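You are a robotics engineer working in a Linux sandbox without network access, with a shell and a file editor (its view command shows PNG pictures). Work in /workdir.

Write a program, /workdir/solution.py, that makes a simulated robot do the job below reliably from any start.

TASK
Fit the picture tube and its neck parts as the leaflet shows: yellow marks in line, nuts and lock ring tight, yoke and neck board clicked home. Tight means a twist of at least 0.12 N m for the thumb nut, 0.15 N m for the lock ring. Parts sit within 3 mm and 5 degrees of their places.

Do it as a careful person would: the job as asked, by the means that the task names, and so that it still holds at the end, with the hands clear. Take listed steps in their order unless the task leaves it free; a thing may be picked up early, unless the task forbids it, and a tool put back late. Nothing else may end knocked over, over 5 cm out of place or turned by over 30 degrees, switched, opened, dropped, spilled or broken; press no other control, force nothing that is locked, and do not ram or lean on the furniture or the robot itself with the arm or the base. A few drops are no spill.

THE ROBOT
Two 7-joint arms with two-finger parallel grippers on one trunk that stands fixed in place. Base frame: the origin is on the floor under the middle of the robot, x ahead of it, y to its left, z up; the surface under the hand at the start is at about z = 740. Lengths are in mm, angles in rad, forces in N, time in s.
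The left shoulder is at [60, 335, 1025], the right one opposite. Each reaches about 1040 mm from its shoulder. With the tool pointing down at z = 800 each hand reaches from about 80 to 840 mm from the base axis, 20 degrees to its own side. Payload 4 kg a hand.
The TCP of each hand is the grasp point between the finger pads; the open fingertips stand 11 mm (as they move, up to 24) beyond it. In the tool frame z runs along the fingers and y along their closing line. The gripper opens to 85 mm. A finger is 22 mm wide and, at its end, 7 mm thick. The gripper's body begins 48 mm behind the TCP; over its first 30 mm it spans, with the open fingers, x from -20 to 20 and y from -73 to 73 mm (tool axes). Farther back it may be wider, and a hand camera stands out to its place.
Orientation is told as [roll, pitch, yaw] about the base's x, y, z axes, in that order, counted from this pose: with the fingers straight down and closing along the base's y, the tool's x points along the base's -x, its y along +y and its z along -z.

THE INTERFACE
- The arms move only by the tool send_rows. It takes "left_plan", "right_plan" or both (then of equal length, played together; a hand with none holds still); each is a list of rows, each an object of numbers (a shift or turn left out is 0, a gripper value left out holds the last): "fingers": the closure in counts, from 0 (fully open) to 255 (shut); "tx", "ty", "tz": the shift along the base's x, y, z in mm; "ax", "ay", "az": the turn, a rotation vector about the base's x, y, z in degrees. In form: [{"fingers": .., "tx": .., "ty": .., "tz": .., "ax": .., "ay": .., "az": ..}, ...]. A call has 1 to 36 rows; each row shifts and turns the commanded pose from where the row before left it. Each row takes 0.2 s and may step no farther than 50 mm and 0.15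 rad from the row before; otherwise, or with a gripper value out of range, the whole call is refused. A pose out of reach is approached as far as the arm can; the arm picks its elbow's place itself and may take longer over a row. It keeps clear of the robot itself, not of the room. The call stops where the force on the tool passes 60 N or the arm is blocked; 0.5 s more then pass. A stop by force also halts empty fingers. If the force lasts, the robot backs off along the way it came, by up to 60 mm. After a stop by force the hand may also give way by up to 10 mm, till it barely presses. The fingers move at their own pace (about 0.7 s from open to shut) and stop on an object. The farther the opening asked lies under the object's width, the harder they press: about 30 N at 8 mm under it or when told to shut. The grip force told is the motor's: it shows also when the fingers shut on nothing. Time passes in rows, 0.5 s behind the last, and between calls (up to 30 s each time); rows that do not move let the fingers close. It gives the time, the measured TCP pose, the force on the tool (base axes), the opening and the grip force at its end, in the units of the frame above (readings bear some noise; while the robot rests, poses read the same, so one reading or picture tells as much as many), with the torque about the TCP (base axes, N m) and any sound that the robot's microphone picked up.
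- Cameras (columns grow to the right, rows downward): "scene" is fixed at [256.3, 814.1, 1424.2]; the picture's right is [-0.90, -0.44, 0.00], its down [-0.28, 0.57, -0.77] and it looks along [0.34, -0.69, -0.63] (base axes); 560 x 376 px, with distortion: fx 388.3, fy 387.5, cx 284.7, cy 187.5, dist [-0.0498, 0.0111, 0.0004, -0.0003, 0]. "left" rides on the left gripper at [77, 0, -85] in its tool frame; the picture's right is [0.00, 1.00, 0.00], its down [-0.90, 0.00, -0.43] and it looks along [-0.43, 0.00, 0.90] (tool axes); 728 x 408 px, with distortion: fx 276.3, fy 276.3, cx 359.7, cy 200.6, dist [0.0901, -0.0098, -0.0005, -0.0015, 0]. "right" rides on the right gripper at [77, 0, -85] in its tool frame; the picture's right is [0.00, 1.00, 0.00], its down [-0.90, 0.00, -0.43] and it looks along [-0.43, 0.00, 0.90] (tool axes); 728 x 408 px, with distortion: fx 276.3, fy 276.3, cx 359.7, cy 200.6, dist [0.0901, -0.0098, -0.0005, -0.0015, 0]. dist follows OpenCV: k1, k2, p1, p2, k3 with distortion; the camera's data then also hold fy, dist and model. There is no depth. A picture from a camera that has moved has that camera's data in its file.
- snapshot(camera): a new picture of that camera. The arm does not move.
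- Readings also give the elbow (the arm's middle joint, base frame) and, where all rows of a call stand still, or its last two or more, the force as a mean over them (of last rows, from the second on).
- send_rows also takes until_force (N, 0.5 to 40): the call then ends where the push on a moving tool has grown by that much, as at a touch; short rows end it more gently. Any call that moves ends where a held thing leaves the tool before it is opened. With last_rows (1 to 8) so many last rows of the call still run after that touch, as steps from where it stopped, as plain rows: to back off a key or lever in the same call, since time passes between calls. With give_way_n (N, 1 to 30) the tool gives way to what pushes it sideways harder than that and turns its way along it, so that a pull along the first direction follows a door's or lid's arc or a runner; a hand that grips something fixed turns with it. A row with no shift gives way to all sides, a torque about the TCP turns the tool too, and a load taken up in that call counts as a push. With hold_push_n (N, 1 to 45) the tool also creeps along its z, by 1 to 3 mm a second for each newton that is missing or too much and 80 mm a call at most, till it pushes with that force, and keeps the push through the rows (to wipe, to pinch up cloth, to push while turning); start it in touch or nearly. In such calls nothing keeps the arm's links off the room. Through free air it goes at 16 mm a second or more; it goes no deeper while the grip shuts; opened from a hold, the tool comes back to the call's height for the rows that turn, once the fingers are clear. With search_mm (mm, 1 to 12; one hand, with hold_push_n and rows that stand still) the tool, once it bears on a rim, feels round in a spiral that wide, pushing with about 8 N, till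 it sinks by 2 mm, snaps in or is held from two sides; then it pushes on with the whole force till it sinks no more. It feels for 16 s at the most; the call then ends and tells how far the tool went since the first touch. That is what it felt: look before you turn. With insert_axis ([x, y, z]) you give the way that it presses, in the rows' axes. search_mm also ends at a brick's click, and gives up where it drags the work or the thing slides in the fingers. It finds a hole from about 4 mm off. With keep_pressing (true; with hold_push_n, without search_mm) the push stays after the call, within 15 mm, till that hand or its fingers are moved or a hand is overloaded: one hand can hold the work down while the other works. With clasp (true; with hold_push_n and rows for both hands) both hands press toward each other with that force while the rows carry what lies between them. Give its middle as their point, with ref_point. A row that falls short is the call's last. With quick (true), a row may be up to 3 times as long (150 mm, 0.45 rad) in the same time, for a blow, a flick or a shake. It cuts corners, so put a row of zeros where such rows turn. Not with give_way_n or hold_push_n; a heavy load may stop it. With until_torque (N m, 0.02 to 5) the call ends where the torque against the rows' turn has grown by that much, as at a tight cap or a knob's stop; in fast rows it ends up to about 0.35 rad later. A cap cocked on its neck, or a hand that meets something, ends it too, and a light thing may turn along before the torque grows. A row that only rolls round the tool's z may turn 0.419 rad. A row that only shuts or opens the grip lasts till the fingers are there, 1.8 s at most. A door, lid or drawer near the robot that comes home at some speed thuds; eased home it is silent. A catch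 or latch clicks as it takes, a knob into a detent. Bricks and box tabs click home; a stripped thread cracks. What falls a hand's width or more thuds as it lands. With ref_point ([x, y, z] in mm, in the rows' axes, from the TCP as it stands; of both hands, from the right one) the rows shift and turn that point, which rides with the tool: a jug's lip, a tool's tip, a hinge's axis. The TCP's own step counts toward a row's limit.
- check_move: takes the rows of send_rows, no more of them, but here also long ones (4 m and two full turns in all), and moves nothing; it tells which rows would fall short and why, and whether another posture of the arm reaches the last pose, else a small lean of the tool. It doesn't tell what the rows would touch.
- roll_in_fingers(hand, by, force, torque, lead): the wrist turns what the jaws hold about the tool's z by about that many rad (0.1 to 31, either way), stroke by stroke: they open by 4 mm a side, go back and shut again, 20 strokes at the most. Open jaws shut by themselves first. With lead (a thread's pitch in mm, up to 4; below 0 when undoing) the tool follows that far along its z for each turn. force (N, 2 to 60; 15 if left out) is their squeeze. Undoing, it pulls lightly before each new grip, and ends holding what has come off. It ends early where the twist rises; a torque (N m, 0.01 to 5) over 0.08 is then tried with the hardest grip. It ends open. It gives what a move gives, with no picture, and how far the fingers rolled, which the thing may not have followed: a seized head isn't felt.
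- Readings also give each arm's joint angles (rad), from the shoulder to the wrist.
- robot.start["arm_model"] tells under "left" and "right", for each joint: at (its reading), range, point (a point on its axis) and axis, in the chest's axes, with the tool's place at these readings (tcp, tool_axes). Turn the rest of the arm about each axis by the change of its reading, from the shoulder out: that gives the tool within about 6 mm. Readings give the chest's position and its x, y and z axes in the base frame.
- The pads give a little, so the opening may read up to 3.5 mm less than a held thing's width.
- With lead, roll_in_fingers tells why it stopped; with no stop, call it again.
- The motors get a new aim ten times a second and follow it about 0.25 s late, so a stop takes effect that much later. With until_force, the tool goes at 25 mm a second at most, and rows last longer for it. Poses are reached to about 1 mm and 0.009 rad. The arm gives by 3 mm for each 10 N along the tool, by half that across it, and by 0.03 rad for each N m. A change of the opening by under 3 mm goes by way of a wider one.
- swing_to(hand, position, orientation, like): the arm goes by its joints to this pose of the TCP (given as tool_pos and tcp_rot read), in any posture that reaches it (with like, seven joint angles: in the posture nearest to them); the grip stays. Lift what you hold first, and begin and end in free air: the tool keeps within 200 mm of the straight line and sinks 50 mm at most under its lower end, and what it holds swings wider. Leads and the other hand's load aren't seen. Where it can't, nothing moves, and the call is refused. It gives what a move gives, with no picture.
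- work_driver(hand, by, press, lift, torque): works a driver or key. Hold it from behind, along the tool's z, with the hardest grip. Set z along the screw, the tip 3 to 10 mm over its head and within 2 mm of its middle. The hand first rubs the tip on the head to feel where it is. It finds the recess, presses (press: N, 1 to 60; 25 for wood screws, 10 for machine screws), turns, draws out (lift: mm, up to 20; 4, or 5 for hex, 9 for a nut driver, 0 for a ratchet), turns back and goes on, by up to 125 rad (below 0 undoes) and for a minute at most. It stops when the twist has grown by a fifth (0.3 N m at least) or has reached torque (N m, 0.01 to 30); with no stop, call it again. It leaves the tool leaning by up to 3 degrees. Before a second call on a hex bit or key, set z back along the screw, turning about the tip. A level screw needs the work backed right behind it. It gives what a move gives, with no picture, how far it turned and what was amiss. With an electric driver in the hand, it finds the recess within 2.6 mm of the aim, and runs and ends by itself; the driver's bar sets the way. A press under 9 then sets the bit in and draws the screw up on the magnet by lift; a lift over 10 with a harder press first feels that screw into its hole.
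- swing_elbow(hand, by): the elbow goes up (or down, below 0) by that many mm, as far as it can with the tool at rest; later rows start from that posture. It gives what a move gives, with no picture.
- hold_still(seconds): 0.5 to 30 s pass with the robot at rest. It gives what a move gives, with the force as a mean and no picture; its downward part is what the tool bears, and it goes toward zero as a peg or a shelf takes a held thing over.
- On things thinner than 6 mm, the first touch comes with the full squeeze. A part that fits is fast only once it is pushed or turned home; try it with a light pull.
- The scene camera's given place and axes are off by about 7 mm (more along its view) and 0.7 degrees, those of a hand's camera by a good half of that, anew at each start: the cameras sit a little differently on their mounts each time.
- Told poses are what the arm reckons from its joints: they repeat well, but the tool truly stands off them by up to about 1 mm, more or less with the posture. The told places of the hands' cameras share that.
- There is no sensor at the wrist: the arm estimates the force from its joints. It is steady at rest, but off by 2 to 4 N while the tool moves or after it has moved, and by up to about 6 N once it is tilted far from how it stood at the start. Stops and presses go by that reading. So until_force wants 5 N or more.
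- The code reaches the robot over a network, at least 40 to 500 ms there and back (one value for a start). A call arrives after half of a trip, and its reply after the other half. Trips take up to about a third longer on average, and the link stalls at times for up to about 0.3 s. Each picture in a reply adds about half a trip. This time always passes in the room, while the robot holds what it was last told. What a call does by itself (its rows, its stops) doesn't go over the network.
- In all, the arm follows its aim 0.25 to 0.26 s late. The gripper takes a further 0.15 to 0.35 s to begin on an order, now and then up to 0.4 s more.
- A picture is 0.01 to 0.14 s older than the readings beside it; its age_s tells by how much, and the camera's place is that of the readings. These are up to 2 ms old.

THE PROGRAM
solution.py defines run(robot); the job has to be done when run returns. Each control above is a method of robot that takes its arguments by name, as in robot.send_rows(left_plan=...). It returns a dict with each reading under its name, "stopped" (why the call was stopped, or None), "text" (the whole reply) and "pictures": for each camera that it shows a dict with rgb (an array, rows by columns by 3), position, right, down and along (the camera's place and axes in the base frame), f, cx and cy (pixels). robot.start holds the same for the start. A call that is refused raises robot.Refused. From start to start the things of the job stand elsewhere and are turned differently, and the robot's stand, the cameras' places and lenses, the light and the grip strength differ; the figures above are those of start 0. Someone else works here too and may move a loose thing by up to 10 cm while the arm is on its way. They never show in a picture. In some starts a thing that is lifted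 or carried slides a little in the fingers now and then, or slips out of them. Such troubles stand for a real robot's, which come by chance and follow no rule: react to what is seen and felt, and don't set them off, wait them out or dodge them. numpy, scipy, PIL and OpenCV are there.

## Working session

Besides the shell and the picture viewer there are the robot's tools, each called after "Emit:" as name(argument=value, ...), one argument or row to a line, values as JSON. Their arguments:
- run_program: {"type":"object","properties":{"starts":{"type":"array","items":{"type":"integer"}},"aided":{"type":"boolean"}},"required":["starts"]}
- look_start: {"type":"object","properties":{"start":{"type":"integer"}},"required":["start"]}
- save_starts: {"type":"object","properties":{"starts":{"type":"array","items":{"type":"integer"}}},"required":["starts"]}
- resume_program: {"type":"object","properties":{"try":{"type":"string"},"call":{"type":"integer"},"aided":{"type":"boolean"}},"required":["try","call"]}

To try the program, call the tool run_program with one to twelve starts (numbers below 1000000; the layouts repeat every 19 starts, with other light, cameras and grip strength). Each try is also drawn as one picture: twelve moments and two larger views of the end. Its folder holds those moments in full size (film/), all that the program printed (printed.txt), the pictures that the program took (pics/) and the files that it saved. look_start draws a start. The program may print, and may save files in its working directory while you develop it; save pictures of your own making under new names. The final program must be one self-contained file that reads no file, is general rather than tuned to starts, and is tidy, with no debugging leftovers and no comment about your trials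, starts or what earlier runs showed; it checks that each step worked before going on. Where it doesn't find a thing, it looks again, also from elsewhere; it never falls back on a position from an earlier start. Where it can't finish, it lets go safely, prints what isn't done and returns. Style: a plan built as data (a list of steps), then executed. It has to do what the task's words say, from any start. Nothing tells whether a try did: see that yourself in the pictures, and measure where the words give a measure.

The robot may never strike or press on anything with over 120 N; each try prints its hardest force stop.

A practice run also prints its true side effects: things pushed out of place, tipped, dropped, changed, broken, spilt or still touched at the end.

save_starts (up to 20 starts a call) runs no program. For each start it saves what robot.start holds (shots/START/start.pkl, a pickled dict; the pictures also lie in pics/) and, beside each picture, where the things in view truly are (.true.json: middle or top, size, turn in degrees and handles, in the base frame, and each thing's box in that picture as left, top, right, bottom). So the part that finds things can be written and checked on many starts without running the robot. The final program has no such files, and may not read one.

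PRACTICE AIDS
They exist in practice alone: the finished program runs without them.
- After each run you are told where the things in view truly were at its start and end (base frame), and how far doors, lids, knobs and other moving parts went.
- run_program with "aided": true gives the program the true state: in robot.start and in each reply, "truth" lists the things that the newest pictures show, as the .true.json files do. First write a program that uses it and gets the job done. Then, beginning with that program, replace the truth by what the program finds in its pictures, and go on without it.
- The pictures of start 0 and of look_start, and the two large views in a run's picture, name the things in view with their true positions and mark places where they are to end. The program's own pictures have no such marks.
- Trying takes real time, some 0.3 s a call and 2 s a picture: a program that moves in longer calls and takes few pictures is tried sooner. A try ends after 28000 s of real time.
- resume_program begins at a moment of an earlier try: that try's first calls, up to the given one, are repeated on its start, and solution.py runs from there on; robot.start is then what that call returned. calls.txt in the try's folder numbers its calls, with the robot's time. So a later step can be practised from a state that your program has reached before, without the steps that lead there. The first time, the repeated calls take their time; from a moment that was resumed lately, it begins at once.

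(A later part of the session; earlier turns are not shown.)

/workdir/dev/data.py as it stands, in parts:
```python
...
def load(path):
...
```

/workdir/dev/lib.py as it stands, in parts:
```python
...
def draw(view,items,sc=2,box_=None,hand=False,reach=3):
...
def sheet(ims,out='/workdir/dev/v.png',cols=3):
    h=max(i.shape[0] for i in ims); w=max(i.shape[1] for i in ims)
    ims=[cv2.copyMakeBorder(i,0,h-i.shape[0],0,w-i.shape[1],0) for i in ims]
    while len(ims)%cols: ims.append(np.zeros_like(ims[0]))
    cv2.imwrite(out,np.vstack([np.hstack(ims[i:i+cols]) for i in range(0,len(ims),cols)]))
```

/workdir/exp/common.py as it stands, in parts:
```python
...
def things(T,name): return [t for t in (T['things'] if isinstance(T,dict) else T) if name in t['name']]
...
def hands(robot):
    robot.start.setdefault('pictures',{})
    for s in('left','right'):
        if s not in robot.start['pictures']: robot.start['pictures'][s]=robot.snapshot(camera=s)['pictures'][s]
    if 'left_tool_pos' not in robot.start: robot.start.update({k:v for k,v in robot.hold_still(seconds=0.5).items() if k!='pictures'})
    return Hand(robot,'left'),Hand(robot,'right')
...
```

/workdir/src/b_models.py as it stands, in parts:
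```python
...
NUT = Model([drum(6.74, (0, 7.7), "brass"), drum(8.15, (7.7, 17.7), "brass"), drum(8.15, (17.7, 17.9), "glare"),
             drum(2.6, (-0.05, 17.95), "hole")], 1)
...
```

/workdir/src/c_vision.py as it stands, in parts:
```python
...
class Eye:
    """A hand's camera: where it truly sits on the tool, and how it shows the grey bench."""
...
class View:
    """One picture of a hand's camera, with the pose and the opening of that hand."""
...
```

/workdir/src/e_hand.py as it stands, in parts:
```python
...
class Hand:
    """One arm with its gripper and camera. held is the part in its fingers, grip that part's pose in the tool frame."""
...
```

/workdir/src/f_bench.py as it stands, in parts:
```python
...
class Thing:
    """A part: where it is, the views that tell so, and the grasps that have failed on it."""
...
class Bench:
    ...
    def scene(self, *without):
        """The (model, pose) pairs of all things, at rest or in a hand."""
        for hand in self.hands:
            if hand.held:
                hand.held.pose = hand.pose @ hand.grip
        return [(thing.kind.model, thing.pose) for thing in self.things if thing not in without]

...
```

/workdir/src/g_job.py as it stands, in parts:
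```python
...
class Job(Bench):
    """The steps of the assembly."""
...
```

```bash
cd /workdir; head -90 runs/016_start4/log.txt | cut -c1-260
```

```text
   #1 1.4 send_ r n1 [ 0.   0.  44.8  0.   0.   0. ]  -> [ 450.7 -303.5 1099.9] [0. 0. 0.] F[ 0.   0.  -0.5] T[-0.05, -0.02, 0.03] g85.1 q[-46  34 -89  83  34  95 141]  
   #2 2.3 send_ l n1 [ 0.   0.  13.8  0.   0.   0. ]  -> [ 541.    51.1 1100. ] [0. 0. 0.] F[-0.4 -1.2 -0.9] T[0.53, -0.27, -0.06] g85.1 q[ 24  36 -16  46   9  98 145]  
   #3 7.0 swing r n0 [0 0 0 0 0 0]  -> [ 539.9 -419.7 1080. ] [  0.    0.2 -90.2] F[-0.3  0.5  0.1] T[-0.03, 0.0, -0.09] g85.1 q[-12  25  -1  69   0  87 100]  
   #4 10.2 swing l n0 [0 0 0 0 0 0]  -> [ 540.1  420.4 1079.8] [ 0.2  0.2 90. ] F[ 0.7 -1.2  0.3] T[0.39, -0.26, 0.04] g85.1 q[-11  25   0  69   0  87 101]  
   #5 11.2 send_ r n1 [ 0.1 -0.3  0.  -0.2  0.   0.2] f0  -> [ 540.  -420.7 1080. ] [  0.1  -0.4 -89.7] F[-0.5  0.5  0.9] T[-0.05, -0.07, -0.01] g85.1 q[-12  25  -1  69   1  87 100]  
   #7 13.1 send_ r n4 [  0.  170.7   0.    0.4   0.1  -0.3] f0  -> [ 540.4 -249.4 1080.3] [ -0.1   0.  -90.2] F[-0.3 -1.9 -0.1] T[0.27, -0.02, 0.0] g85.1 q[ 6 25 -5 69  2 87 79]  
   #9 15.7 send_ r n4 [ -0.4 164.4  -0.3  -0.   -0.1   0.2] f0  -> [ 539.7  -86.6 1079.3] [ -0.1   0.2 -90.1] F[-0.8  0.1 -0.7] T[0.04, -0.1, -0.04] g85.1 q[23 32 -8 56  4 91 61]  
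   #11 19.6 send_ r n10 [ -69.7 -413.4    0.7   -0.2   -0.1   -1.7]  -> [ 470.2 -497.4 1080.7] [ -0.1   0.1 -91.7] F[-0.4 -1.2  1.8] T[0.06, 0.05, 0.01] g85.1 q[-20  18   3  78  -1  84 111]  
   #12 20.6 send_ l n1 [-0.1 -0.4  0.2  0.2 -0.2 -0. ] f0  -> [ 539.9  419.7 1080.2] [-0.2 -0.4 89.9] F[ 0.5 -1.3 -0.8] T[0.18, -0.07, -0.07] g85.1 q[-10  24   0  69   0  86 101]  
   #14 22.5 send_ l n4 [   0.1 -169.7   -0.2   -0.4    0.2    0.1] f0  -> [ 539.8  249.3 1080. ] [-0.2 -0.1 90.3] F[ 0.4  0.7 -0.5] T[0.15, -0.16, 0.07] g85.1 q[ 7 24 -4 69  2 86 79]  
   #16 25.2 send_ l n4 [   0.2 -164.3    0.    -0.1    0.2   -0.3] f0  -> [ 540.1   86.8 1080.1] [-0.1  0.1 89.9] F[ 1.1 -0.1 -1.4] T[0.06, -0.23, -0.01] g85.1 q[23 32 -7 56  4 92 61]  
   seek
   #18 31.5 send_ l n5 [ -6.1 -75.8  -0.1   0.1   0.1 -34.3] f0  -> [ 534.4   10.4 1080. ] [ 0.5  0.2 55.6] F[-0.2  0.1 -0.3] T[0.08, -0.28, -0.18] g85.1 q[ 28  39 -14  45   9  97  86]  
   #20 35.1 send_ l n4 [-12.4  17.6 -80.   -0.2  -0.5 -29.3] f166  -> [ 522.    27.2 1000.3] [ 0.   0.1 26.5] F[0.5 0.5 0.5] T[-0.03, -0.12, -0.06] g30.1 q[ 23  37 -21  65  12  80 112]  
   #22 39.4 send_ l n16 [ -0.    0.8  -0.3   0.2  -0.  119.8] f89  -> [ 521.9   29.  1000.2] [ -0.2  -0.1 146.1] F[ 0.9 -0.3 -1.1] T[0.09, -0.15, -0.02] g55.0 q[36 35  5 66 -3 79  3]  
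   #24 43.9 send_ l n17 [  0.1  -1.   -0.2  -0.3  -0.2 120.2] f0  -> [521.3  27.  999.7] [  0.1   0.  -93.8] F[ 1.  -0.3  0.8] T[0.18, 0.0, -0.06] g85.1 q[  50   37   33   67  -20   81 -106]  
   #26 50.9 send_ l n26 [ -51.3  473.    80.3    0.2    0.1 -174.2]  -> [ 471.1  499.8 1080. ] [-0.1  0.  91.9] F[ 0.2 -2.6 -0.5] T[0.57, -0.19, -0.1] g85.1 q[-13  18  14  78  -5  84 115]  
   #27 54.8 send_ r n12 [ 50.1 528.2 -80.7  -0.1  -0.2  69.8] f166  -> [ 520.7   28.9 1000.2] [  0.1   0.  -21.9] F[ 0.4 -0.7 -0.8] T[0.2, 0.06, -0.02] g30.1 q[ 29  42 -20  56  13  84 112]  
   #29 59.8 send_ r n16 [  -0.4    1.9   -0.2   -0.1    0.2 -120. ] f89  -> [ 519.9   31.7 1000.2] [   0.    -0.1 -141.6] F[ 0.  -1.2  0.8] T[0.13, -0.02, 0.01] g54.7 q[40 40  5 56 -3 84  2]  
   #31 64.3 send_ r n17 [   0.4   -0.9   -0.2   -0.    -0.2 -120.3] f0  -> [ 520.1   30.2 1000.5] [-0.1 -0.1 97.8] F[-0.4 -0.3  0.4] T[0.14, -0.13, -0.08] g84.8 q[  52   42   31   57  -21   85 -108]  
   survey 
      front [519.5  28.7 759.5] y-88.9 t0.0 | err [-0.5 -1.3 -0.5] dy0 truetilt 0 foot 740.0
      tube [571.6 307.9 844.7] y-78.4 t0.0 | err [-0.4  0.9 -1.3] dy-0 truetilt 0 foot 754.0
      yoke [ 546.2 -216.3  782.7] y-14.4 t0.0 | err [ 0.2 -0.3 -2.3] dy-0 truetilt 0 foot 748.0
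      neck board [ 580.4 -337.3  761.8] y27.8 t0.0 | err [-0.6 -0.3 -0.2] dy-0 truetilt 0 foot 748.0
      purple ring [ 449.8 -312.3  757.8] y-97.1 t0.0 | err [-1.2 -0.3 -0.2] dy-0 truetilt 0 foot 756.0
      lock ring [651.8 -47.3 742.9] y0.0 t0.0 | err [-0.2 -1.3 -3.1] dy-0 truetilt 0 foot 740.0
      nut [322.  292.5 751.1] y-0.0 t0.0 | err [ 1.  -2.5  2.1] dy-0 truetilt 0 foot 740.0
      [(array([136.8, 140.6, 134.7], dtype=float32), array([2.1, 0.1, 0.2]), array([-0.2,  0.1,  0.4])), (array([159.5, 154.5, 142.6], dtype=float32), array([ 2.9, -0.9, -0.8]), array([-0.3,  0.1, -0.1]))] cpu21.0
STEP tube fit_part #32 t64
   choose left direct=True lean 0 heading 75>93 strain 0.00 0.00 cpu0.3
   #33 86.2 send_ r n25 [ -50.1 -530.2   79.5   -0.3   -0.1  170.3]  -> [ 469.7 -501.5 1079.7] [  0.1   0.3 -91.6] F[-0.4  0.1  1.2] T[0.02, 0.03, -0.11] g84.8 q[-13  18  15  79  -5  84 116]  
   #34 88.9 send_ l n10 [ 100.5 -191.9  -83.1    0.1    0.1  -54.9] f74  -> [572.2 307.1 997.4] [ 0.   0.1 36.9] F[ 0.2 -1.   0.6] T[0.25, -0.24, 0.01] g60.2 q[  2  30  -1  75   0  75 140]  
   sight @35 tube [571.7 307.9 844.8] y-78.4 t0.0 | err [-0.3  0.9 -1.2] dy-0 truetilt 0 foot 754.0 moved [0.1 0. ] 0.79(c0.82 e0.93) 0.67(c0.85 e0.57) 0.67(c0.85 e0.57) 0.47(c0.64 e0.48) cpu1.2
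   choose left direct=True lean 0 heading 75>93 strain 0.00 0.00 cpu0.2
   #36 92.6 send_ l n6 [ -0.5   0.8 -27.3   0.   -0.   34.7] f105  -> [571.9 308.9 969.7] [-0.1  0.1 71.8] F[ 0.1 -0.5 -0.1] T[0.05, -0.28, -0.05] g49.9 q[  6  31   6  79  -3  70 109]  
   sight @37 tube [571.7 307.8 845.2] y-78.4 t0.0 | err [-0.3  0.8 -0.8] dy-0 truetilt 0 foot 754.0 moved [0.4 0. ] 0.64(c0.87 e0.47) 0.42(c0.73 e0.15) 0.60(c0.87 e0.39) 0.40(c0.73 e0.10) cpu1.3
   grasp
   #38 95.2 send_ l n1 [-0.2 -1.1  0.8  0.1  0.1 -0.2]  -> [571.3 307.3 970.8] [-0.1  0.  71.7] F[-0.3  0.5 -0.6] T[-0.02, -0.31, 0.13] g49.9 q[  6  31   6  79  -3  70 109]  
   #39 98.7 send_ l n14 [  0.4   0.5 -67.7   0.    0.1  -0.1] {'until_force': 8} -> [571.4 308.3 903.2] [ 0.1  0.  71.3] F[ 1.5 -0.9  0.9] T[0.26, 0.12, 0.12] g49.9 q[  6  35   7  85  -5  60 110]  
   #40 100.5 send_ l n1 [0 0 0 0 0 0] f255  -> [571.7 308.  903.6] [ 0.   0.  71.2] F[ 1.2 -0.4 -0.3] T[0.11, -0.1, 0.06] g22.4 q[  6  35   7  85  -5  60 110]  
   #41 102.0 send_ l n4 [ 0.  0. 25.  0.  0. -0.]  -> [572.1 308.  928.2] [ 0.   0.  71.2] F[ 0.  -0.4 -8.5] T[0.2, -0.19, -0.16] g22.4 q[  6  33   7  83  -4  64 110]  
   put
   #42 104.9 send_ l n10 [ -52.7 -254.1   13.3   -0.     0.   -10.5]  -> [518.8  53.8 941.2] [ 0.3  0.  60.9] F[ 0.3  0.  -6.8] T[0.08, -0.04, -0.1] g22.4 q[32 36  2 76 -1 69 89]  
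   check_held @43 tube [518.1  54.6 882.6] y-88.6 t0.5 | err [ 0.1  1.6 -1.4] dy0 truetilt 0 foot 791.0 change [-0.7  0.7 -0.2] [-0.   0.3  0.1] 0.82(c0.91 e0.79) cpu0.2
   check_work @43 front [520.6  31.4 759.1] y-88.9 t0.2 | err [ 0.6  1.4 -0.9] dy0 truetilt 0 foot 740.0 change [ 1.1  2.7 -0.3] [ 0.2 -0.1  0. ] e0.88 n189 cpu0.1
   #44 106.4 send_ l n1 [ 1.2  1.3  0.2  0.1 -0.6 -0.3]  -> [519.   54.8 941.9] [-0.3 -0.6 60.6] F[ 1.5  1.2 -8.1] T[-0.09, 0.11, -0.11] g22.4 q[32 35  2 77 -1 68 89]  
   #45 108.3 send_ l n6 [  1.    0.3 -25.5  -0.2   0.2   0.1] {'until_force': 7} -> [520.9  56.  915.5] [-0.3 -0.6 60.6] F[ 0.6  0.1 -5.9] T[0.16, -0.06, 0.23] g22.4 q[32 37  2 79  0 64 89]  
   check_held @46 tube [520.6  56.  857.4] y-89.0 t0.6 | err [ 0.6  1.  -0.6] dy0 truetilt 1 foot 765.0 change [-0.1 -0.9  0.5] [ 0.  -0.2 -0. ] 0.83(c0.93 e0.78) cpu0.2
   check_work @46 front [520.5  31.1 758.8] y-88.9 t0.1 | err [ 0.5  1.1 -1.2] dy0 truetilt 0 foot 740.0 change [-0.1 -0.4 -0.4] [-0.2  0.   0. ] e0.84 n193 cpu0.1
   #47 109.9 send_ l n1 [-0.3  0.5 -0.  -0.4  0.4  0.1]  -> [520.6  56.5 915.4] [-0.2  0.1 60.6] F[ 1.   0.  -6.3] T[0.22, -0.07, -0.04] g22.4 q[31 37  1 79 -1 64 90]  
   #48 112.2 send_ l n7 [  0.    0.  -24.9   0.    0.    0. ] {'until_force': 6} -> [520.5  56.4 896.2] [-0.1  0.1 60.6] F[ 0.3 -0.6 -6. ] T[0.11, -0.24, 0.12] g22.1 q[31 38  1 81 -1 61 89] STOP stopped in row 7 (left hand): the force on the tool changed by as
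   #49 113.7 send_ l n1 [0 0 0 0 0 0] f105  -> [520.7  56.3 896.3] [-0.1  0.1 60.6] F[-0.8 -1.2 -0.6] T[0.17, -0.4, -0.07] g49.6 q[31 38  1 81 -1 61 89]  
   #50 114.9 send_ l n2 [ 0.  0. 45.  0.  0.  0.]  -> [520.6  56.4 941.2] [-0.2  0.1 60.6] F[ 0.6 -0.2 -1.1] T[0.15, -0.21, 0.0] g49.6 q[31 35  1 77 -1 68 89]  
STEP nut 1 fit_part #50 t115
   choose right direct=True lean 0 heading 158>151 strain 0.36 0.00 cpu0.2
   #51 119.4 send_ l n14 [-50.6 443.6 138.8   0.2   0.2  31.4]  -> [ 469.3  500.1 1080. ] [ 0.   0.1 92. ] F[ 0.  -0.9 -0.8] T[0.37, -0.16, -0.03] g49.6 q[-10  18  19  79  -6  84 116]  
   #52 124.7 send_ r n22 [-152.5  782.9 -219.6   -0.3    0.1   -1.4] f74  -> [316.1 281.6 861.5] [  0.1  -0.2 -93. ] F[ 0.5 -0.6  0.7] T[0.11, 0.1, 0.08] g60.2 q[ 64  59 -10  45   9  77  16]  
   sight @53 nut [320.7 294.6 749.5] y-0.0 t0.0 | err [-0.3 -0.4  0.5] dy-0 truetilt 0 foot 740.0 moved [2.9 0. ] 0.78(c0.86 e0.81) 0.80(c0.87 e0.83) 0.56(c0.80 e0.39) 0.63(c0.77 e0.62) cpu0.8
   choose right direct=True lean 0 heading 143>136 strain 0.38 0.00 cpu0.2
   #54 128.8 send_ r n10 [  4.6  13.  -67.7   0.3  -0.  -57. ] f154  -> [321.5 294.3 793.7] [  -0.2    0.2 -150.3] F[ 0.3 -0.4  0. ] T[0.1, 0.0, 0.07] g33.9 q[ 67  64   1  45  -1  70 -37]  
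   sight @55 nut [320.5 293.9 748.4] y0.0 t0.0 | err [-0.5 -1.1 -0.6] dy-0 truetilt 0 foot 740.0 moved [1.3 0. ] 0.95(c0.95 e0.99) 0.95(c0.96 e0.99) 0.62(c0.91 e0.36) 0.81(c0.90 e0.80) cpu0.7
   grasp
   #56 130.7 send_ r n1 [-1.  -0.4 -1.  -0.2  0.1  0.3]  -> [320.  293.1 791. ] [   0.3   -0.1 -149.8] F[0.4 0.5 0. ] T[-0.04, 0.15, -0.04] g33.9 q[ 68  65   1  45   0  71 -37]  
   #57 131.7 send_ r n1 [ 0.5  0.8  1.7  0.3  0.  -0.2]  -> [320.6 293.9 793.7] [  -0.2    0.2 -150.3] F[-0.7  0.2 -0.2] T[0.01, -0.17, 0.08] g33.9 q[ 67  64   1  45  -1  70 -37]  
   #58 132.7 send_ r n1 [-0.1  0.  -1.  -0.3  0.1  0.3]  -> [320.3 293.6 791.8] [   0.3   -0.1 -149.8] F[0.1 0.6 0.7] T[-0.08, 0.03, 0.03] g33.9 q[ 68  65   1  45   0  71 -37]  
   #59 134.3 send_ r n4 [  0.2   0.3 -19.    0.3   0.   -0.2] {'until_force': 8} -> [320.3 293.9 772.9] [  -0.1    0.1 -149.8] F[-1.3 -1.1  0.5] T[0.3, -0.19, 0.05] g33.9 q[ 67  66   1  46  -1  68 -37]  
   #60 135.6 send_ r n1 [0 0 0 0 0 0] f255  -> [320.3 294.  773.4] [  -0.1    0.1 -149.8] F[ 0.  -0.8  1.2] T[0.26, 0.0, 0.04] g14.7 q[ 67  65   1  46  -1  68 -37]  
   #61 137.1 send_ r n4 [ 0.  0. 25. -0.  0.  0.]  -> [320.6 294.2 798. ] [  -0.1    0.1 -149.8] F[-0.3  0.   0.6] T[0.01, -0.05, -0.12] g14.7 q[ 67  64   1  45  -1  71 -37]  
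   put
   #62 143.6 send_ r n26 [ 264.9 -316.9   36.2   -0.    -0.1  -43.9]  -> [585.8 -22.7 834.1] [ -0.3  -0.1 166.2] F[-0.8 -1.2  0.5] T[0.25, -0.07, -0.08] g14.7 q[ 34  51   9  66  -8  63 -39]  
   check_held @63 nut [585.7 -23.6 809.3] y-44.0 t0.2 | err [-1.3 -0.6 -0.7] dy-0 truetilt 1 foot 801.0 change [-0.1 -1.   0.1] [-0.  -0.3 -0. ] 0.63(c0.78 e0.60) 0.66(c0.84 e0.56) cpu0.2
   check_work @63 front [519.8  28.6 759.5] y-88.9 t0.1 | err [-0.2 -1.4 -0.5] dy0 truetilt 0 foot 740.0 change [-0.7 -2.5  0.8] [-0.1  0.1  0. ] e0.85 n195 cpu0.1
   #64 145.3 send_ r n1 [-0.6 -1.4  0.7 -0.3  0.1  0.2]  -> [584.9 -24.  834.6] [  0.3   0.1 166.3] F[-0.1 -0.3  0.9] T[0.04, 0.01, 0.01] g14.7 q[ 35  51  10  66  -8  63 -39]  
   #65 146.7 send_ r n3 [  0.3  -0.1 -14.8   0.3   0.2   0. ] {'until_force': 7} -> [585.6 -24.  819.8] [ -0.2  -0.1 166.2] F[ 0.4 -0.6  1.5] T[0.0, 0.09, 0.05] g14.7 q[ 34  52   9  67  -8  61 -38]  
   check_held @66 nut [577.4 -22.3 788.4] y-44.0 t21.0 | err [-9.6  1.7 -7.6] dy-0 truetilt 1 foot 787.0 change [-11.3   3.4  -5.9] [ 5.3 20.4  0.1] 0.55(c0.71 e0.55) 0.67(c0.90 e0.48) cpu0.2
   check_work @66 front [519.9  29.  759.5] y-88.9 t0.2 | err [-0.1 -1.  -0.5] dy0 truetilt 0 foot 740.0 change [ 0.   0.4 -0.1] [-0.1  0.  -0. ] e0.89 n182 cpu0.1
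   #67 148.8 send_ r n3 [ -3.6   0.8   7.5  -5.6 -20.3   0.2]  -> [582.1 -23.5 827.7] [  0.9  20.6 166.7] F[-0.4 -0.5 -0.8] T[0.15, -0.09, 0.0] g14.7 q[ 51  46  22  86   2  37 -52]  
   #68 149.8 send_ r n1 [-0.1  0.3 -0.4  0.4 -0.4 -0.1]  -> [582.  -23.4 827.5] [  0.2  20.9 166.5] F[-0.6 -0.9  0. ] T[0.33, -0.12, 0.01] g14.7 q[ 51  46  22  87   2  36 -53]  
   #69 151.5 send_ r n5 [  0.    0.  -18.2   0.    0.   -0. ] {'until_force': 6} -> [581.8 -23.4 808.9] [  0.3  20.9 166.5] F[ 0.4 -0.8  1.2] T[0.18, 0.15, 0.02] g14.7 q[ 51  47  21  88   1  34 -53]  
   #70 153.0 send_ r n1 [0 0 0 0 0 0] f154  -> [581.8 -23.4 809.2] [  0.3  20.9 166.5] F[ 0.  -0.6  1.1] T[0.17, 0.18, -0.01] g33.9 q[ 51  47  21  88   1  34 -53]  
   #71 154.2 send_ r n2 [ 0.  0. 28.  0.  0.  0.]  -> [582.1 -22.6 837.1] [  0.2  20.9 166.5] F[-0.6 -0.1 -0.9] T[0.02, 0.04, -0.2] g33.9 q[ 51  45  22  87   2  37 -52]  
STEP nut 1 tighten #71 t154
   #72 160.1 send_ r n20 [-112.1 -477.4  242.9  -12.8   24.7   99.4]  -> [ 469.3 -501.1 1080. ] [  0.3   0.5 -91.7] F[ 0.9 -0.8 -0.3] T[0.18, 0.12, -0.08] g33.9 q[-45  21 -32  77  11  84 102]  
   #73 168.1 send_ l n32 [ 115.8 -524.7 -251.7    0.1    0.2  193.5] f154  -> [586.5 -25.3 828.6] [  0.4   0.2 -74.4] F[ 0.5 -0.5  0.5] T[0.11, -0.02, -0.13] g33.6 q[  51   60   43   59  -37   73 -119]  
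   check_work @74 front [520.7  30.9 758.9] y-88.9 t0.1 | err [ 0.7  0.9 -1.1] dy0 truetilt 0 foot 740.0 change [ 0.8  2.  -0.5] [ 0.3 -0.   0. ] e0.93 n149 cpu0.1
   #75 169.4 send_ l n1 [-0.5  2.3 -1.1 -0.3  0.3  0.1]  -> [585.7 -23.3 828.3] [ -0.2  -0.3 -74.4] F[ 1.5 -1.4  0.7] T[0.38, 0.0, 0.06] g33.6 q[  51   59   42   60  -38   73 -119]  
   #76 170.3 send_ l n1 [ 0.3  0.3 -0.8  0.4 -0.1  0.1]  -> [586.7 -22.1 827.5] [ -0.1   0.2 -74.3] F[ 0.7 -0.1  1.2] T[0.19, -0.16, 0.11] g33.6 q[  51   60   43   59  -37   73 -119]  
   #77 171.3 send_ l n1 [-0.7 -0.9  0.  -0.1 -0.2 -0. ]  -> [585.9 -23.4 827.7] [ -0.1   0.2 -74.4] F[0.8 0.3 0.1] T[0.04, -0.07, -0.23] g33.6 q[  51   60   43   59  -37   73 -119]  
   #78 173.0 send_ l n5 [  0.   0. -22.  -0.  -0.  -0.] {'until_force': 8} -> [585.3 -22.8 804.9] [ -0.2   0.3 -74.4] F[1.5 0.2 0.7] T[0.04, 0.03, 0.08] g33.6 q[  51   61   42   61  -38   71 -119]  
```

```bash
cd /workdir && for s in 7 13 3; do grep -v '^   #' runs/016_start$s/log.txt | grep -v choose | head -42| cut -c1-230; done; grep -h "f255" runs/016_start*/log.txt | cut -c1-200 | head; cat runs/009_start4/printed.txt | cut -c1-200 | head -20
```

```text
   seek
   survey 
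      front [496.    3.9 760.2] y99.5 t0.0 | err [ 1.  -0.1  0.2] dy-1 truetilt 0 foot 740.0
      tube [595.5 374.7 841.8] y83.7 t10.9 | err [-0.5 -0.3 -1.2] dy-0 truetilt 11 foot 734.0
      yoke [ 685.4 -158.   780.2] y-171.2 t9.0 | err [ 0.4 -1.  -0.8] dy-0 truetilt 9 foot 738.0
      neck board [ 428.1 -413.8  753.5] y80.3 t0.0 | err [ 0.1 -0.8 -0.5] dy0 truetilt 0 foot 740.0
      purple ring [ 499.9 -304.7  757.5] y-100.3 t0.0 | err [ 0.9 -0.7 -0.5] dy-0 truetilt 0 foot 756.0
      lock ring [ 563.5 -377.9  747. ] y-0.0 t0.0 | err [0.5 0.1 1. ] dy-0 truetilt 0 foot 740.0
      nut [486.4 256.2 758.8] y-0.0 t0.0 | err [-0.6 -1.8  1.8] dy-0 truetilt 0 foot 748.0
      [(array([156.8, 135.9, 122.6], dtype=float32), array([ 3.6, -2.4,  8.8]), array([0.2, 0. , 0.1])), (array([149.6, 148.7, 146.3], dtype=float32), array([0.6, 0.3, 3.7]), array([ 0.3, -0.3, -0.2]))] cpu17.4
STEP tube fit_part #32 t66
   sight @35 tube [595.3 374.7 842.3] y83.6 t10.9 | err [-0.7 -0.3 -0.7] dy-0 truetilt 11 foot 734.0 moved [0.5 0. ] 0.45(c0.69 e0.31) 0.47(c0.67 e0.41) 0.66(c0.85 e0.56) 0.44(c0.69 e0.29) cpu1.9
   sight @37 tube [595.5 375.  842.5] y83.6 t10.9 | err [-0.5  0.  -0.5] dy-0 truetilt 11 foot 734.0 moved [0.4 0.1] 0.55(c0.80 e0.39) 0.41(c0.65 e0.26) 0.39(c0.66 e0.19) 0.53(c0.80 e0.33) cpu1.4
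   grasp
   put
   check_held @46 tube [498.5 -20.3 883.6] y99.7 t0.6 | err [-0.5 -0.3 -0.4] dy-0 truetilt 0 foot 791.0 change [-0.7 -0.4  0.3] [-0.1  0.3  0.1] 0.82(c0.89 e0.84) cpu0.2
   check_work @46 front [494.6   3.7 759.5] y99.5 t0.2 | err [-0.4 -0.3 -0.5] dy-0 truetilt 0 foot 740.0 change [-1.4 -0.2 -0.7] [-0.   0.1  0. ] e0.95 n278 cpu0.1
   check_held @48 tube [499.2 -20.7 858.7] y99.6 t0.1 | err [-0.8  0.3 -0.3] dy-0 truetilt 0 foot 766.0 change [0.5 0.4 0.1] [ 0.2 -0.1 -0. ] 0.80(c0.90 e0.78) cpu0.2
   check_work @48 front [494.7   4.  759.4] y99.4 t0.1 | err [-0.3  0.  -0.6] dy-1 truetilt 0 foot 740.0 change [ 0.   0.3 -0.1] [ 0.  -0.  -0.1] e0.95 n246 cpu0.1
STEP nut 1 fit_part #54 t119
   sight @56 nut [486.4 257.4 758.5] y0.0 t0.0 | err [-0.6 -0.6  1.5] dy0 truetilt 0 foot 748.0 moved [1.2 0. ] 0.91(c0.94 e0.94) 0.89(c0.93 e0.91) 0.78(c0.87 e0.80) 0.61(c0.82 e0.49) cpu0.5
   sight @58 nut [485.5 257.9 756.6] y0.0 t0.0 | err [-1.5 -0.1 -0.4] dy0 truetilt 0 foot 748.0 moved [2.1 0. ] 0.96(c0.96 e0.99) 0.96(c0.96 e1.00) 0.65(c0.88 e0.47) 0.80(c0.89 e0.81) cpu0.5
   grasp
   put
   check_held @67 nut [416.3  48.8 807.6] y-35.6 t29.3 | err [-7.7  0.8 -2.4] dy-0 truetilt 0 foot 801.0 change [-10.8   1.2  -0.5] [ 3.4 28.9 -0.1] 0.37(c0.51 e0.46) 0.80(c0.93 e0.72) cpu0.2
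   check_work @67 front [494.8   4.1 759.6] y99.4 t0.0 | err [-0.2  0.1 -0.4] dy-1 truetilt 0 foot 740.0 change [0.2 0.1 0.2] [ 0.1 -0.1 -0. ] e0.85 n169 cpu0.0
   check_held @70 nut [423.   47.5 795.1] y-35.4 t0.1 | err [-6.   0.5 -5.9] dy-0 truetilt 29 foot 788.0 change [ 0.1 -0.5 -0.1] [-0.  -0.1  0. ] 0.73(c0.86 e0.69) cpu0.1
   check_work @70 front [494.8   4.4 759.5] y99.6 t0.2 | err [-0.2  0.4 -0.5] dy-0 truetilt 0 foot 740.0 change [ 0.   0.3 -0.1] [-0.   0.1  0.1] e0.91 n215 cpu0.1
STEP nut 1 tighten #75 t149
   check_work @79 front [496.    4.3 759.7] y99.6 t0.2 | err [ 1.   0.3 -0.3] dy-0 truetilt 0 foot 740.0 change [ 1.2 -0.   0.2] [ 0.2 -0.   0. ] e0.95 n194 cpu0.1
   screw
   screw SETBACK the nut isn't in the fingers
   check_work @88 front [496.    4.3 759.6] y99.5 t0.0 | err [ 1.   0.3 -0.4] dy-0 truetilt 0 foot 740.0 change [ 0.1 -0.1 -0.1] [-0.1 -0.2 -0. ] e0.95 n183 cpu0.1
   screw
   screw SETBACK the nut isn't in the fingers
   check_work @94 front [496.2   4.5 759.7] y99.5 t0.1 | err [ 1.2  0.5 -0.3] dy-0 truetilt 0 foot 740.0 change [0.2 0.2 0.1] [-0. -0. -0.] e0.95 n180 cpu0.1
   screw
   screw SETBACK the nut isn't in the fingers
   check_work @103 front [496.    4.5 759.5] y99.5 t0.1 | err [ 1.   0.5 -0.5] dy-0 truetilt 0 foot 740.0 change [-0.2 -0.  -0.2] [-0. -0. -0.] e0.95 n188 cpu0.1
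   screw
   screw SETBACK the nut isn't in the fingers
   check_work @112 front [496.1   4.5 759.6] y99.5 t0.1 | err [ 1.1  0.5 -0.4] dy-0 truetilt 0 foot 740.0 change [ 0.1 -0.   0.1] [0. 0. 0.] e0.93 n178 cpu0.1
   survey 
      front [599.1 110.2 761.5] y-90.1 t0.1 | err [-0.9  0.2  1.5] dy-0 truetilt 0 foot 740.0
      tube [608.2 452.3 846.1] y-152.6 t0.0 | err [-0.8  1.3  0.1] dy0 truetilt 0 foot 754.0
      yoke [768.1 188.4 775.2] y100.7 t0.0 | err [ 1.1  1.4 -1.8] dy1 truetilt 0 foot 740.0
      neck board [678.2 -53.2 759.9] y-0.2 t25.8 | err [-0.8  2.8  0.9] dy-0 truetilt 27 foot 735.0
      purple ring [ 490.3 -105.3  758.2] y79.3 t0.0 | err [-0.7  0.7  0.2] dy-1 truetilt 0 foot 756.0
      lock ring [ 568.9 -293.4  745.9] y-0.0 t0.0 | err [-0.1  0.6 -0.1] dy-0 truetilt 0 foot 740.0
      nut [383.4 185.  750.8] y0.0 t0.0 | err [ 1.4 -0.   1.8] dy0 truetilt 0 foot 740.0
      [(array([149.4, 149.7, 147. ], dtype=float32), array([ 1.4, -0.1,  3.5]), array([-0.2, -0. ,  0.2])), (array([149.1, 147.6, 144.7], dtype=float32), array([-2.9,  2.3, 12.8]), array([-0.3, -0.4,  0.3]))] cpu13.2
STEP tube fit_part #30 t58
   sight @33 tube [608.5 452.6 845.6] y-152.5 t0.0 | err [-0.5  1.6 -0.4] dy1 truetilt 0 foot 754.0 moved [0.7 0.1] 0.81(c0.85 e0.91) 0.41(c0.68 e0.20) 0.49(c0.66 e0.50) 0.43(c0.64 e0.33) cpu1.8
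   sight @35 tube [608.2 452.5 845.3] y-152.5 t0.0 | err [-0.8  1.5 -0.7] dy1 truetilt 0 foot 754.0 moved [0.4 0. ] 0.84(c0.87 e0.95) 0.84(c0.87 e0.95) 0.53(c0.72 e0.47) 0.40(c0.68 e0.18) cpu1.0
   grasp
   put
   check_held @40 tube [599.5 136.3 884.6] y-90.3 t0.1 | err [ 0.5  1.3 -1.4] dy1 truetilt 0 foot 793.0 change [-0.   0.4 -0.6] [-0.3 -0.1 -0.2] 0.89(c0.91 e0.95) cpu0.2
   check_work @40 front [599.9 110.9 758.9] y-89.8 t0.2 | err [-0.1  0.9 -1.1] dy0 truetilt 0 foot 740.0 change [ 0.8  0.7 -2.7] [-0.1 -0.1  0.3] e0.95 n220 cpu0.1
   check_held @43 tube [599.8 135.8 858. ] y-89.9 t0.7 | err [-0.2  1.8 -1. ] dy0 truetilt 1 foot 766.0 change [0.8 0.9 0.4] [ 0.2 -0.3  0.1] 0.84(c0.91 e0.86) cpu0.2
   check_work @43 front [600.  111.6 758.8] y-89.8 t0.2 | err [ 0.   1.6 -1.2] dy0 truetilt 0 foot 740.0 change [ 0.1  0.7 -0.1] [-0.   0.1  0.1] e0.95 n200 cpu0.1
STEP nut 1 fit_part #49 t111
   sight @51 nut [381.9 185.2 749.7] y-0.0 t0.0 | err [-0.1  0.2  0.7] dy0 truetilt 0 foot 740.0 moved [1.9 0. ] 0.87(c0.91 e0.91) 0.90(c0.94 e0.92) 0.63(c0.81 e0.54) 0.66(c0.80 e0.63) cpu0.8
   sight @53 nut [381.6 185.7 749.3] y-0.0 t0.0 | err [-0.4  0.7  0.3] dy0 truetilt 0 foot 740.0 moved [0.7 0. ] 0.96(c0.98 e0.97) 0.96(c0.98 e0.97) 0.80(c0.93 e0.72) 0.69(c0.90 e0.54) cpu0.5
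   grasp
   put
   check_held @60 nut [665.   56.4 809.2] y-0.1 t1.0 | err [ 0.   0.4 -0.8] dy0 truetilt 1 foot 801.0 change [ 0.4 -0.4 -0.2] [-0.4 -0.4  0. ] 0.62(c0.75 e0.64) 0.62(c0.77 e0.62) cpu0.2
   check_work @60 front [599.9 111.1 758.9] y-89.7 t0.1 | err [-0.1  1.1 -1.1] dy0 truetilt 0 foot 740.0 change [-0.1 -0.4  0.2] [ 0.3 -0.1  0. ] e0.89 n182 cpu0.1
   check_held @63 nut [660.4  60.5 788.1] y0.4 t0.9 | err [-3.6  4.5 -6.9] dy0 truetilt 1 foot 786.0 change [-3.9  4.2 -6.3] [-0.1 -0.7 -0. ] 0.47(c0.63 e0.50) 0.53(c0.72 e0.46) cpu0.2
   check_work @63 front [599.9 111.4 759.1] y-89.7 t0.2 | err [-0.1  1.4 -0.9] dy0 truetilt 0 foot 740.0 change [0.  0.3 0.2] [ 0.1 -0.1  0. ] e0.94 n173 cpu0.1
STEP nut 1 tighten #67 t141
   check_work @69 front [599.8 111.1 758.5] y-89.8 t0.2 | err [-0.2  1.1 -1.5] dy0 truetilt 0 foot 740.0 change [-0.1 -0.3 -0.6] [-0.1  0.  -0.1] e0.95 n144 cpu0.1
   screw
   screw SETBACK the nut isn't in the fingers
   check_work @79 front [599.4 110.8 757.5] y-89.9 t0.1 | err [-0.6  0.8 -2.5] dy0 truetilt 0 foot 740.0 change [-0.4 -0.3 -1. ] [ 0.  0. -0.] e0.95 n143 cpu0.1
   screw
   screw SETBACK the nut isn't in the fingers
   check_work @89 front [599.3 110.9 757.9] y-89.8 t0.2 | err [-0.7  0.9 -2.1] dy0 truetilt 0 foot 740.0 change [-0.   0.1  0.4] [-0. -0.  0.] e0.95 n142 cpu0.1
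   screw
   screw SETBACK the nut isn't in the fingers
   check_work @98 front [599.5 110.5 758.4] y-89.8 t0.1 | err [-0.5  0.5 -1.6] dy0 truetilt 0 foot 740.0 change [ 0.2 -0.3  0.4] [-0.1  0.1 -0. ] e0.95 n144 cpu0.0
   screw
   screw SETBACK the nut isn't in the fingers
   check_work @108 front [598.3 110.9 757.3] y-89.9 t0.1 | err [-1.7  0.9 -2.7] dy0 truetilt 0 foot 740.0 change [-1.2  0.4 -1. ] [ 0.1  0.  -0. ] e0.94 n142 cpu0.1
   screw
   survey 
      front [624.4  12.8 757.6] y91.4 t0.1 | err [-0.6 -0.2 -2.4] dy0 truetilt 0 foot 740.0
      tube [654.8 347.5 844.1] y-59.8 t0.0 | err [-0.2  0.5 -1.9] dy0 truetilt 0 foot 754.0
      yoke [ 704.8 -383.5  775.9] y-106.1 t0.0 | err [-0.2  0.5 -1.1] dy1 truetilt 0 foot 740.0
      neck board [780.7 -62.3 749.8] y-110.1 t0.0 | err [ 0.7  0.7 -4.2] dy-0 truetilt 0 foot 740.0
      purple ring [ 598.6 -303.8  758.3] y-99.6 t0.0 | err [-0.4  0.2  0.3] dy0 truetilt 0 foot 756.0
      lock ring [ 817.6 -164.9  746.3] y0.0 t0.0 | err [-1.4  1.1  0.3] dy0 truetilt 0 foot 740.0
      nut [745.9  32.9 743.7] y0.0 t0.0 | err [ 1.9  0.9 -5.3] dy-0 truetilt 0 foot 740.0
      [(array([166.6, 169.3, 169.4], dtype=float32), array([-0.9,  1.6, -0.2]), array([-0. ,  0.2,  0.1])), (array([141.7, 143. , 142.2], dtype=float32), array([-1.5,  2.5, -3.4]), array([-0.1,  0.1,  0.4]))] cpu14.5
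STEP tube fit_part #30 t56
   sight @33 tube [654.8 347.7 844.8] y-59.7 t0.0 | err [-0.2  0.7 -1.2] dy0 truetilt 0 foot 754.0 moved [0.8 0.1] 0.82(c0.85 e0.93) 0.82(c0.85 e0.93) 0.70(c0.74 e0.89) 0.42(c0.65 e0.30) cpu1.4
   sight @35 tube [654.9 347.7 845.3] y-59.7 t0.0 | err [-0.1  0.7 -0.7] dy0 truetilt 0 foot 754.0 moved [0.4 0. ] 0.84(c0.85 e0.96) 0.83(c0.85 e0.95) 0.54(c0.74 e0.45) 0.44(c0.71 e0.24) cpu1.0
   grasp
   put
   check_held @41 tube [627.3 -10.5 881.3] y91.0 t0.4 | err [ 0.3  0.5 -1.7] dy0 truetilt 0 foot 789.0 change [ 1.5  2.7 -0.7] [ 0.2 -0.1  0. ] 0.80(c0.89 e0.79) cpu0.2
   check_work @41 front [625.6  14.2 758.1] y91.4 t0.2 | err [ 0.6  1.2 -1.9] dy0 truetilt 0 foot 740.0 change [1.2 1.3 0.6] [-0.2 -0.  -0. ] e0.97 n180 cpu0.1
   check_held @44 tube [626.4 -11.1 856.9] y91.5 t0.7 | err [ 0.4  0.9 -1.1] dy1 truetilt 0 foot 765.0 change [ 0.2 -0.9  0.8] [-0.3 -0.  -0. ] 0.76(c0.86 e0.77) cpu0.1
   check_work @44 front [625.9  13.4 758.6] y91.4 t0.1 | err [ 0.9  0.4 -1.4] dy0 truetilt 0 foot 740.0 change [ 0.3 -0.7  0.5] [ 0.1  0.  -0. ] e0.92 n204 cpu0.1
STEP nut 1 fit_part #50 t106
   sight @52 nut [744.7  32.5 747. ] y-0.0 t0.0 | err [ 0.7  0.5 -2. ] dy-0 truetilt 0 foot 740.0 moved [3.6 0. ] 0.91(c0.94 e0.94) 0.90(c0.93 e0.94) 0.76(c0.89 e0.72) 0.63(c0.86 e0.47) cpu1.1
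   sight @54 nut [744.4  32.4 747.5] y-0.0 t0.0 | err [ 0.4  0.4 -1.5] dy-0 truetilt 0 foot 740.0 moved [0.5 0. ] 0.92(c0.94 e0.95) 0.93(c0.96 e0.94) 0.87(c0.94 e0.85) 0.60(c0.86 e0.40) cpu0.6
   grasp
   put
   check_held @61 nut [557.3  69.9 804. ] y-13.8 t14.1 | err [-2.7  3.9 -7. ] dy-0 truetilt 0 foot 802.0 change [-4.3  5.  -5. ] [9.9 9.9 0. ] 0.35(c0.48 e0.46) 0.71(c0.91 e0.56) cpu0.2
   check_work @61 front [625.7  13.5 758.9] y91.4 t0.1 | err [ 0.7  0.5 -1.1] dy0 truetilt 0 foot 740.0 change [-0.2  0.1  0.3] [-0.1  0.2  0.1] e0.83 n162 cpu0.1
   check_held @64 nut [560.5  67.6 794.8] y-13.5 t0.3 | err [-1.5  2.6 -7.2] dy-0 truetilt 14 foot 792.0 change [0.2 0.3 0. ] [ 0.1  0.1 -0. ] 0.88(c0.96 e0.85) cpu0.2
   check_work @64 front [625.6  13.3 758.6] y91.4 t0.1 | err [ 0.6  0.3 -1.4] dy0 truetilt 0 foot 740.0 change [-0.1 -0.2 -0.3] [ 0.1 -0.  -0.1] e0.90 n182 cpu0.1
STEP nut 1 tighten #70 t131
   check_work @73 front [624.7  13.5 759.3] y91.4 t0.2 | err [-0.3  0.5 -0.7] dy0 truetilt 0 foot 740.0 change [-0.8  0.2  0.7] [ 0.  -0.2  0.1] e0.95 n213 cpu0.1
   screw
   screw SETBACK the nut isn't in the fingers
   check_work @82 front [624.1  13.  759.3] y91.4 t0.1 | err [-0.9  0.  -0.7] dy0 truetilt 0 foot 740.0 change [-0.6 -0.5  0. ] [-0.1  0.  -0. ] e0.92 n207 cpu0.1
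   screw
   screw SETBACK the nut isn't in the fingers
   check_work @91 front [624.3  12.9 759.2] y91.4 t0.1 | err [-0.7 -0.1 -0.8] dy0 truetilt 0 foot 740.0 change [ 0.2 -0.1 -0.1] [-0.  0. -0.] e0.97 n195 cpu0.1
   screw
   screw SETBACK the nut isn't in the fingers
   check_work @100 front [624.2  12.8 759.4] y91.4 t0.1 | err [-0.8 -0.2 -0.6] dy0 truetilt 0 foot 740.0 change [-0.1 -0.1  0.1] [-0.  0. -0.] e0.93 n204 cpu0.1
   screw
   screw SETBACK the nut isn't in the fingers
   check_work @109 front [623.9  13.2 759.3] y91.4 t0.1 | err [-1.1  0.2 -0.7] dy0 truetilt 0 foot 740.0 change [-0.2  0.5 -0. ] [ 0. -0.  0.] e0.95 n202 cpu0.1
   screw
   #37 94.8 send_ l n1 [0 0 0 0 0 0] f255  -> [608.2 452.8 903.5] [   0.     0.1 -152.5] F[ 1.2 -0.9  3. ] T[-0.17, -0.13, 0.04] g22.5 q[  1  42  26  74 -18  67  -1]  
   #57 124.4 send_ l n1 [0 0 0 0 0 0] f255  -> [381.8 185.3 773. ] [  0.1  -0.4 135.1] F[ 0.7 -1.3  1.5] T[0.1, -0.03, -0.01] g14.7 q[ 30  34   8 124 -11  23  32]  
   #74 159.5 send_ l n14 [   0.     0.    -0.6    0.     0.  -280. ] f255 {'until_torque': 0.25} -> [663.8  56.2 804.9] [0.1 0.  5.5] F[0.4 0.1 1.2] T[-0.13, -0.13, -0.12] g0.0 q[  9  69 -49  48  46  
   #84 183.9 send_ l n14 [   0.     0.    -0.6    0.     0.  -280. ] f255 {'until_torque': 0.25} -> [664.   55.9 803.5] [-0.3 -0.5  5.6] F[0.1 0.4 1.5] T[-0.14, 0.06, -0.04] g0.0 q[  8  70 -52  49  50
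   #93 207.7 send_ l n14 [   0.     0.    -0.6    0.     0.  -280. ] f255 {'until_torque': 0.25} -> [662.9  55.1 804.6] [-0.2 -0.1  5.5] F[-0.6 -1.   1.3] T[-0.01, -0.11, -0.17] g0.0 q[  7  72 -60  49
   #103 232.5 send_ l n14 [   0.     0.    -0.6    0.     0.  -280. ] f255 {'until_torque': 0.25} -> [664.1  55.6 805.8] [-0.4  0.2  5.8] F[ 0.5 -0.6  1. ] T[-0.01, -0.12, 0.08] g0.0 q[  7  73 -62  48
   #113 256.2 send_ l n14 [   0.     0.    -0.6    0.     0.  -280. ] f255 {'until_torque': 0.25} -> [661.9  55.  804.1] [-0.2  0.   5.3] F[-0.1 -0.4  1.4] T[-0.04, -0.16, -0.04] g0.0 q[  6  74 -65  4
   #123 281.7 send_ l n14 [   0.     0.    -0.6    0.     0.  -280. ] f255 {'until_torque': 0.25} -> [662.   55.2 805.5] [-0.1 -0.1  5.7] F[0.3 0.1 0.9] T[-0.05, -0.05, 0.04] g0.0 q[  6  75 -68  49  6
   #38 88.2 send_ l n1 [0 0 0 0 0 0] f255  -> [654.7 348.  903.6] [-0.2  0.6 75.4] F[-0.9 -0.6  0.8] T[-0.04, -0.09, -0.01] g22.4 q[ -3  45  -2  65   1  70 106]  
   #58 117.4 send_ l n1 [0 0 0 0 0 0] f255  -> [739.   34.5 771. ] [  0.   11.9 150.3] F[-0.1  1.   1.4] T[-0.19, 0.09, -0.17] g15.6 q[ 28  67  14  46 -17  57  15]  
up t 27.7 [519.7  55.6 997.5] [-0.11  0.17 91.21] F [ 0.7 -0.9 -1.5] T [0.14, 0.0, 0.01] gap 44.8 0.0 stop None ["left joints allow a turn about the tool's z of: [2.618, -4.712]"]
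   TRUTH {'name': 'picture tube', 'centre': [520.0, 55.0, 839.0], 'yaw': -89.0, 'tilt': 0, 'foot_top_z': [746.0, 931.0]}
at nut t 31.5 [367.3 123.7 773.2] [-0.11  0.   90.18] F [-0.2 -0.5  0.7] T [0.19, -0.29, -0.01] gap 35.8 0.1 stop None ["left joints allow a turn about the tool's z of: [3.142, -5.236]"]
shut t 33.4 [367.2 123.8 773.4] [-0.11  0.11 90.13] F [ 0.15 -0.48  0.17] T [0.07, -0.29, -0.05] gap 16.0 43.9 stop None ["left joints allow a turn about the tool's z of: [3.142, -5.236]"]
lift t 35.0 [366.9 124.  833.6] [-0.11  0.11 90.18] F [ 1.2 -0.9 -1.8] T [0.17, -0.01, -0.07] gap 16.0 43.1 stop None ["left joints allow a turn about the tool's z of: [3.316, -5.236]"]
   TRUTH {'name': 'thumb nut', 'centre': [321.0, 295.0, 749.0], 'yaw': 8.0, 'tilt': 0, 'foot_top_z': [740.0, 758.0]}
   TRUTH {'name': 'thumb nut', 'centre': [367.0, 125.0, 809.0], 'yaw': -51.0, 'tilt': 1, 'foot_top_z': [800.0, 818.0]}
   TRUTH {'name': 'thumb nut', 'centre': [392.0, 30.0, 749.0], 'yaw': 24.0, 'tilt': 0, 'foot_top_z': [740.0, 758.0]}
   TRUTH {'name': 'thumb nut', 'centre': [420.0, 210.0, 757.0], 'yaw': -32.0, 'tilt': 0, 'foot_top_z': [748.0, 766.0]}
over t 37.5 [454.9 133.8 847.2] [-0.11  0.17 39.88] F [-0.5 -0.9 -0.4] T [0.12, -0.25, -0.01] gap 16.0 43.3 stop None ["left joints allow a turn about the tool's z of: [2.094, -6.109]"]
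   TRUTH {'name': 'thumb nut', 'centre': [321.0, 295.0, 749.0], 'yaw': 8.0, 'tilt': 0, 'foot_top_z': [740.0, 758.0]}
   TRUTH {'name': 'thumb nut', 'centre': [455.0, 134.0, 822.0], 'yaw': -101.0, 'tilt': 1, 'foot_top_z': [813.0, 832.0]}
   TRUTH {'name': 'thumb nut', 'centre': [392.0, 30.0, 749.0], 'yaw': 24.0, 'tilt': 0, 'foot_top_z': [740.0, 758.0]}
   TRUTH {'name': 'thumb nut', 'centre': [420.0, 210.0, 757.0], 'yaw': -32.0, 'tilt': 0, 'foot_top_z': [748.0, 766.0]}
low t 38.8 [454.2 133.7 816.3] [-0.11  0.11 40.11] F [ 0.3 -0.3 -1.4] T [0.18, -0.1, -0.05] gap 16.0 43.6 stop None ["left joints allow a turn about the tool's z of: [2.094, -6.109]"]
   TRUTH {'name': 'thumb nut', 'centre': [321.0, 295.0, 749.0], 'yaw': 8.0, 'tilt': 0, 'foot_top_z': [740.0, 758.0]}
   TRUTH {'name': 'thumb nut', 'centre': [455.0, 134.0, 792.0], 'yaw': -101.0, 'tilt': 1, 'foot_top_z': [783.0, 801.0]}
   TRUTH {'name': 'thumb nut', 'centre': [392.0, 30.0, 749.0], 'yaw': 24.0, 'tilt': 0, 'foot_top_z': [740.0, 758.0]}
   TRUTH {'name': 'thumb nut', 'centre': [420.0, 210.0, 757.0], 'yaw': -32.0, 'tilt': 0, 'foot_top_z': [748.0, 766.0]}
down t 41.5 [454.6 133.5 806.5] [-0.11  0.11 40.11] F [ 1.2 -1.3  0.5] T [0.18, 0.0, 0.06] gap 16.0 43.7 stop stopped in row 8 (left hand): the force on the tool changed by as much as was asked; the c
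```

```bash
cd /workdir && cat > dev/rep.py <<'E'
exec(open('/workdir/dev/lib.py').read())
class _R: pass
def picture(run,n,side):
    f=f'{run}/pics/{n:03d}_{side}'
    p=json.load(open(f+'.json')); p['rgb']=cv2.imread(f+'.png')[:,:,::-1].copy(); return p
def states(run): return pickle.load(open(run+'/states.pkl','rb'))
def restore(run,st):
    job=Job.__new__(Job); job.hands=[]; job.missed=np.array([550.,0,740])
    for side,h in zip(('right','left'),st['hands']):
        H=Hand.__new__(Hand); H.side=side; H.eye=Eye(); H.eye.mount=h['mount'].copy(); H.eye.grey=h['grey']; H.pose=h['pose']; H.gap=h['gap']; H.joints=h['joints']; H.grip=h['grip']; H.shoulder=h['shoulder']; H.sense=h['sense']; H.outward=np.sign(H.shoulder[1]); H.held=None; job.hands.append(H)
    cache={}
    def view(n,side,gap):
        if n not in cache:
            cache[n]=View(job.hands[side=='left'].eye,picture(run,n,side),gap); cache[n].n=n
        return cache[n]
    job.view=view; job.things=[]
    for name,pose,fitted,vs,sh in st['things']:
        t=Thing(name,pose.copy(),[view(*v) for v in vs]); t.fitted=fitted; t.shunned=list(sh); job.things.append(t)
    for H,h in zip(job.hands,st['hands']):
        if h['held'] is not None: H.held=job.things[h['held']]
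    job.active=job.hands[st['active']]; job.overview=[view(*v) for v in st['overview']]; job.seated={k:job.things[v] for k,v in st['seated'].items() if v is not None}
    return job
def at(run,n,tag):
    """job and view for the picture n"""
    for st in states(run):
        if st['tag']==tag and st['n']==(n-1 if tag=='sight' else n):
            job=restore(run,st); h=job.active; v=job.view(n,h.side,h.gap); h.look=lambda:v
            return job,v,[job.things[a] if tag=='sight' and i==0 else a for i,a in enumerate(st['args'])]
E
cat > /tmp/q.py <<'E'
exec(open('/workdir/dev/rep.py').read())
ims=[]
for run in sorted(glob.glob('/workdir/runs/016_*')):
    for st in states(run):
        if st['tag']=='held':
            job,v,a=at(run,st['n'],'held'); job.scene(); th=job.active.held
            if th.kind.name=='nut': ims.append(draw(v,[(NUT,th.pose)],sc=5,box_=[310,170,410,270])); print(run,st['n'])
sheet(ims,cols=4)
E
python3 /tmp/q.py
```

```text
Traceback (most recent call last):
  File "/tmp/q.py", line 6, in <module>
    job,v,a=at(run,st['n'],'held'); job.scene(); th=job.active.held
            ~~^^^^^^^^^^^^^^^^^^^^
  File "<string>", line 27, in at
  File "<string>", line 18, in restore
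  File "<string>", line 14, in view
  File "<string>", line 5, in picture
FileNotFoundError: [Errno 2] No such file or directory: '/workdir/runs/016_start13/pics/017_left.json'
```

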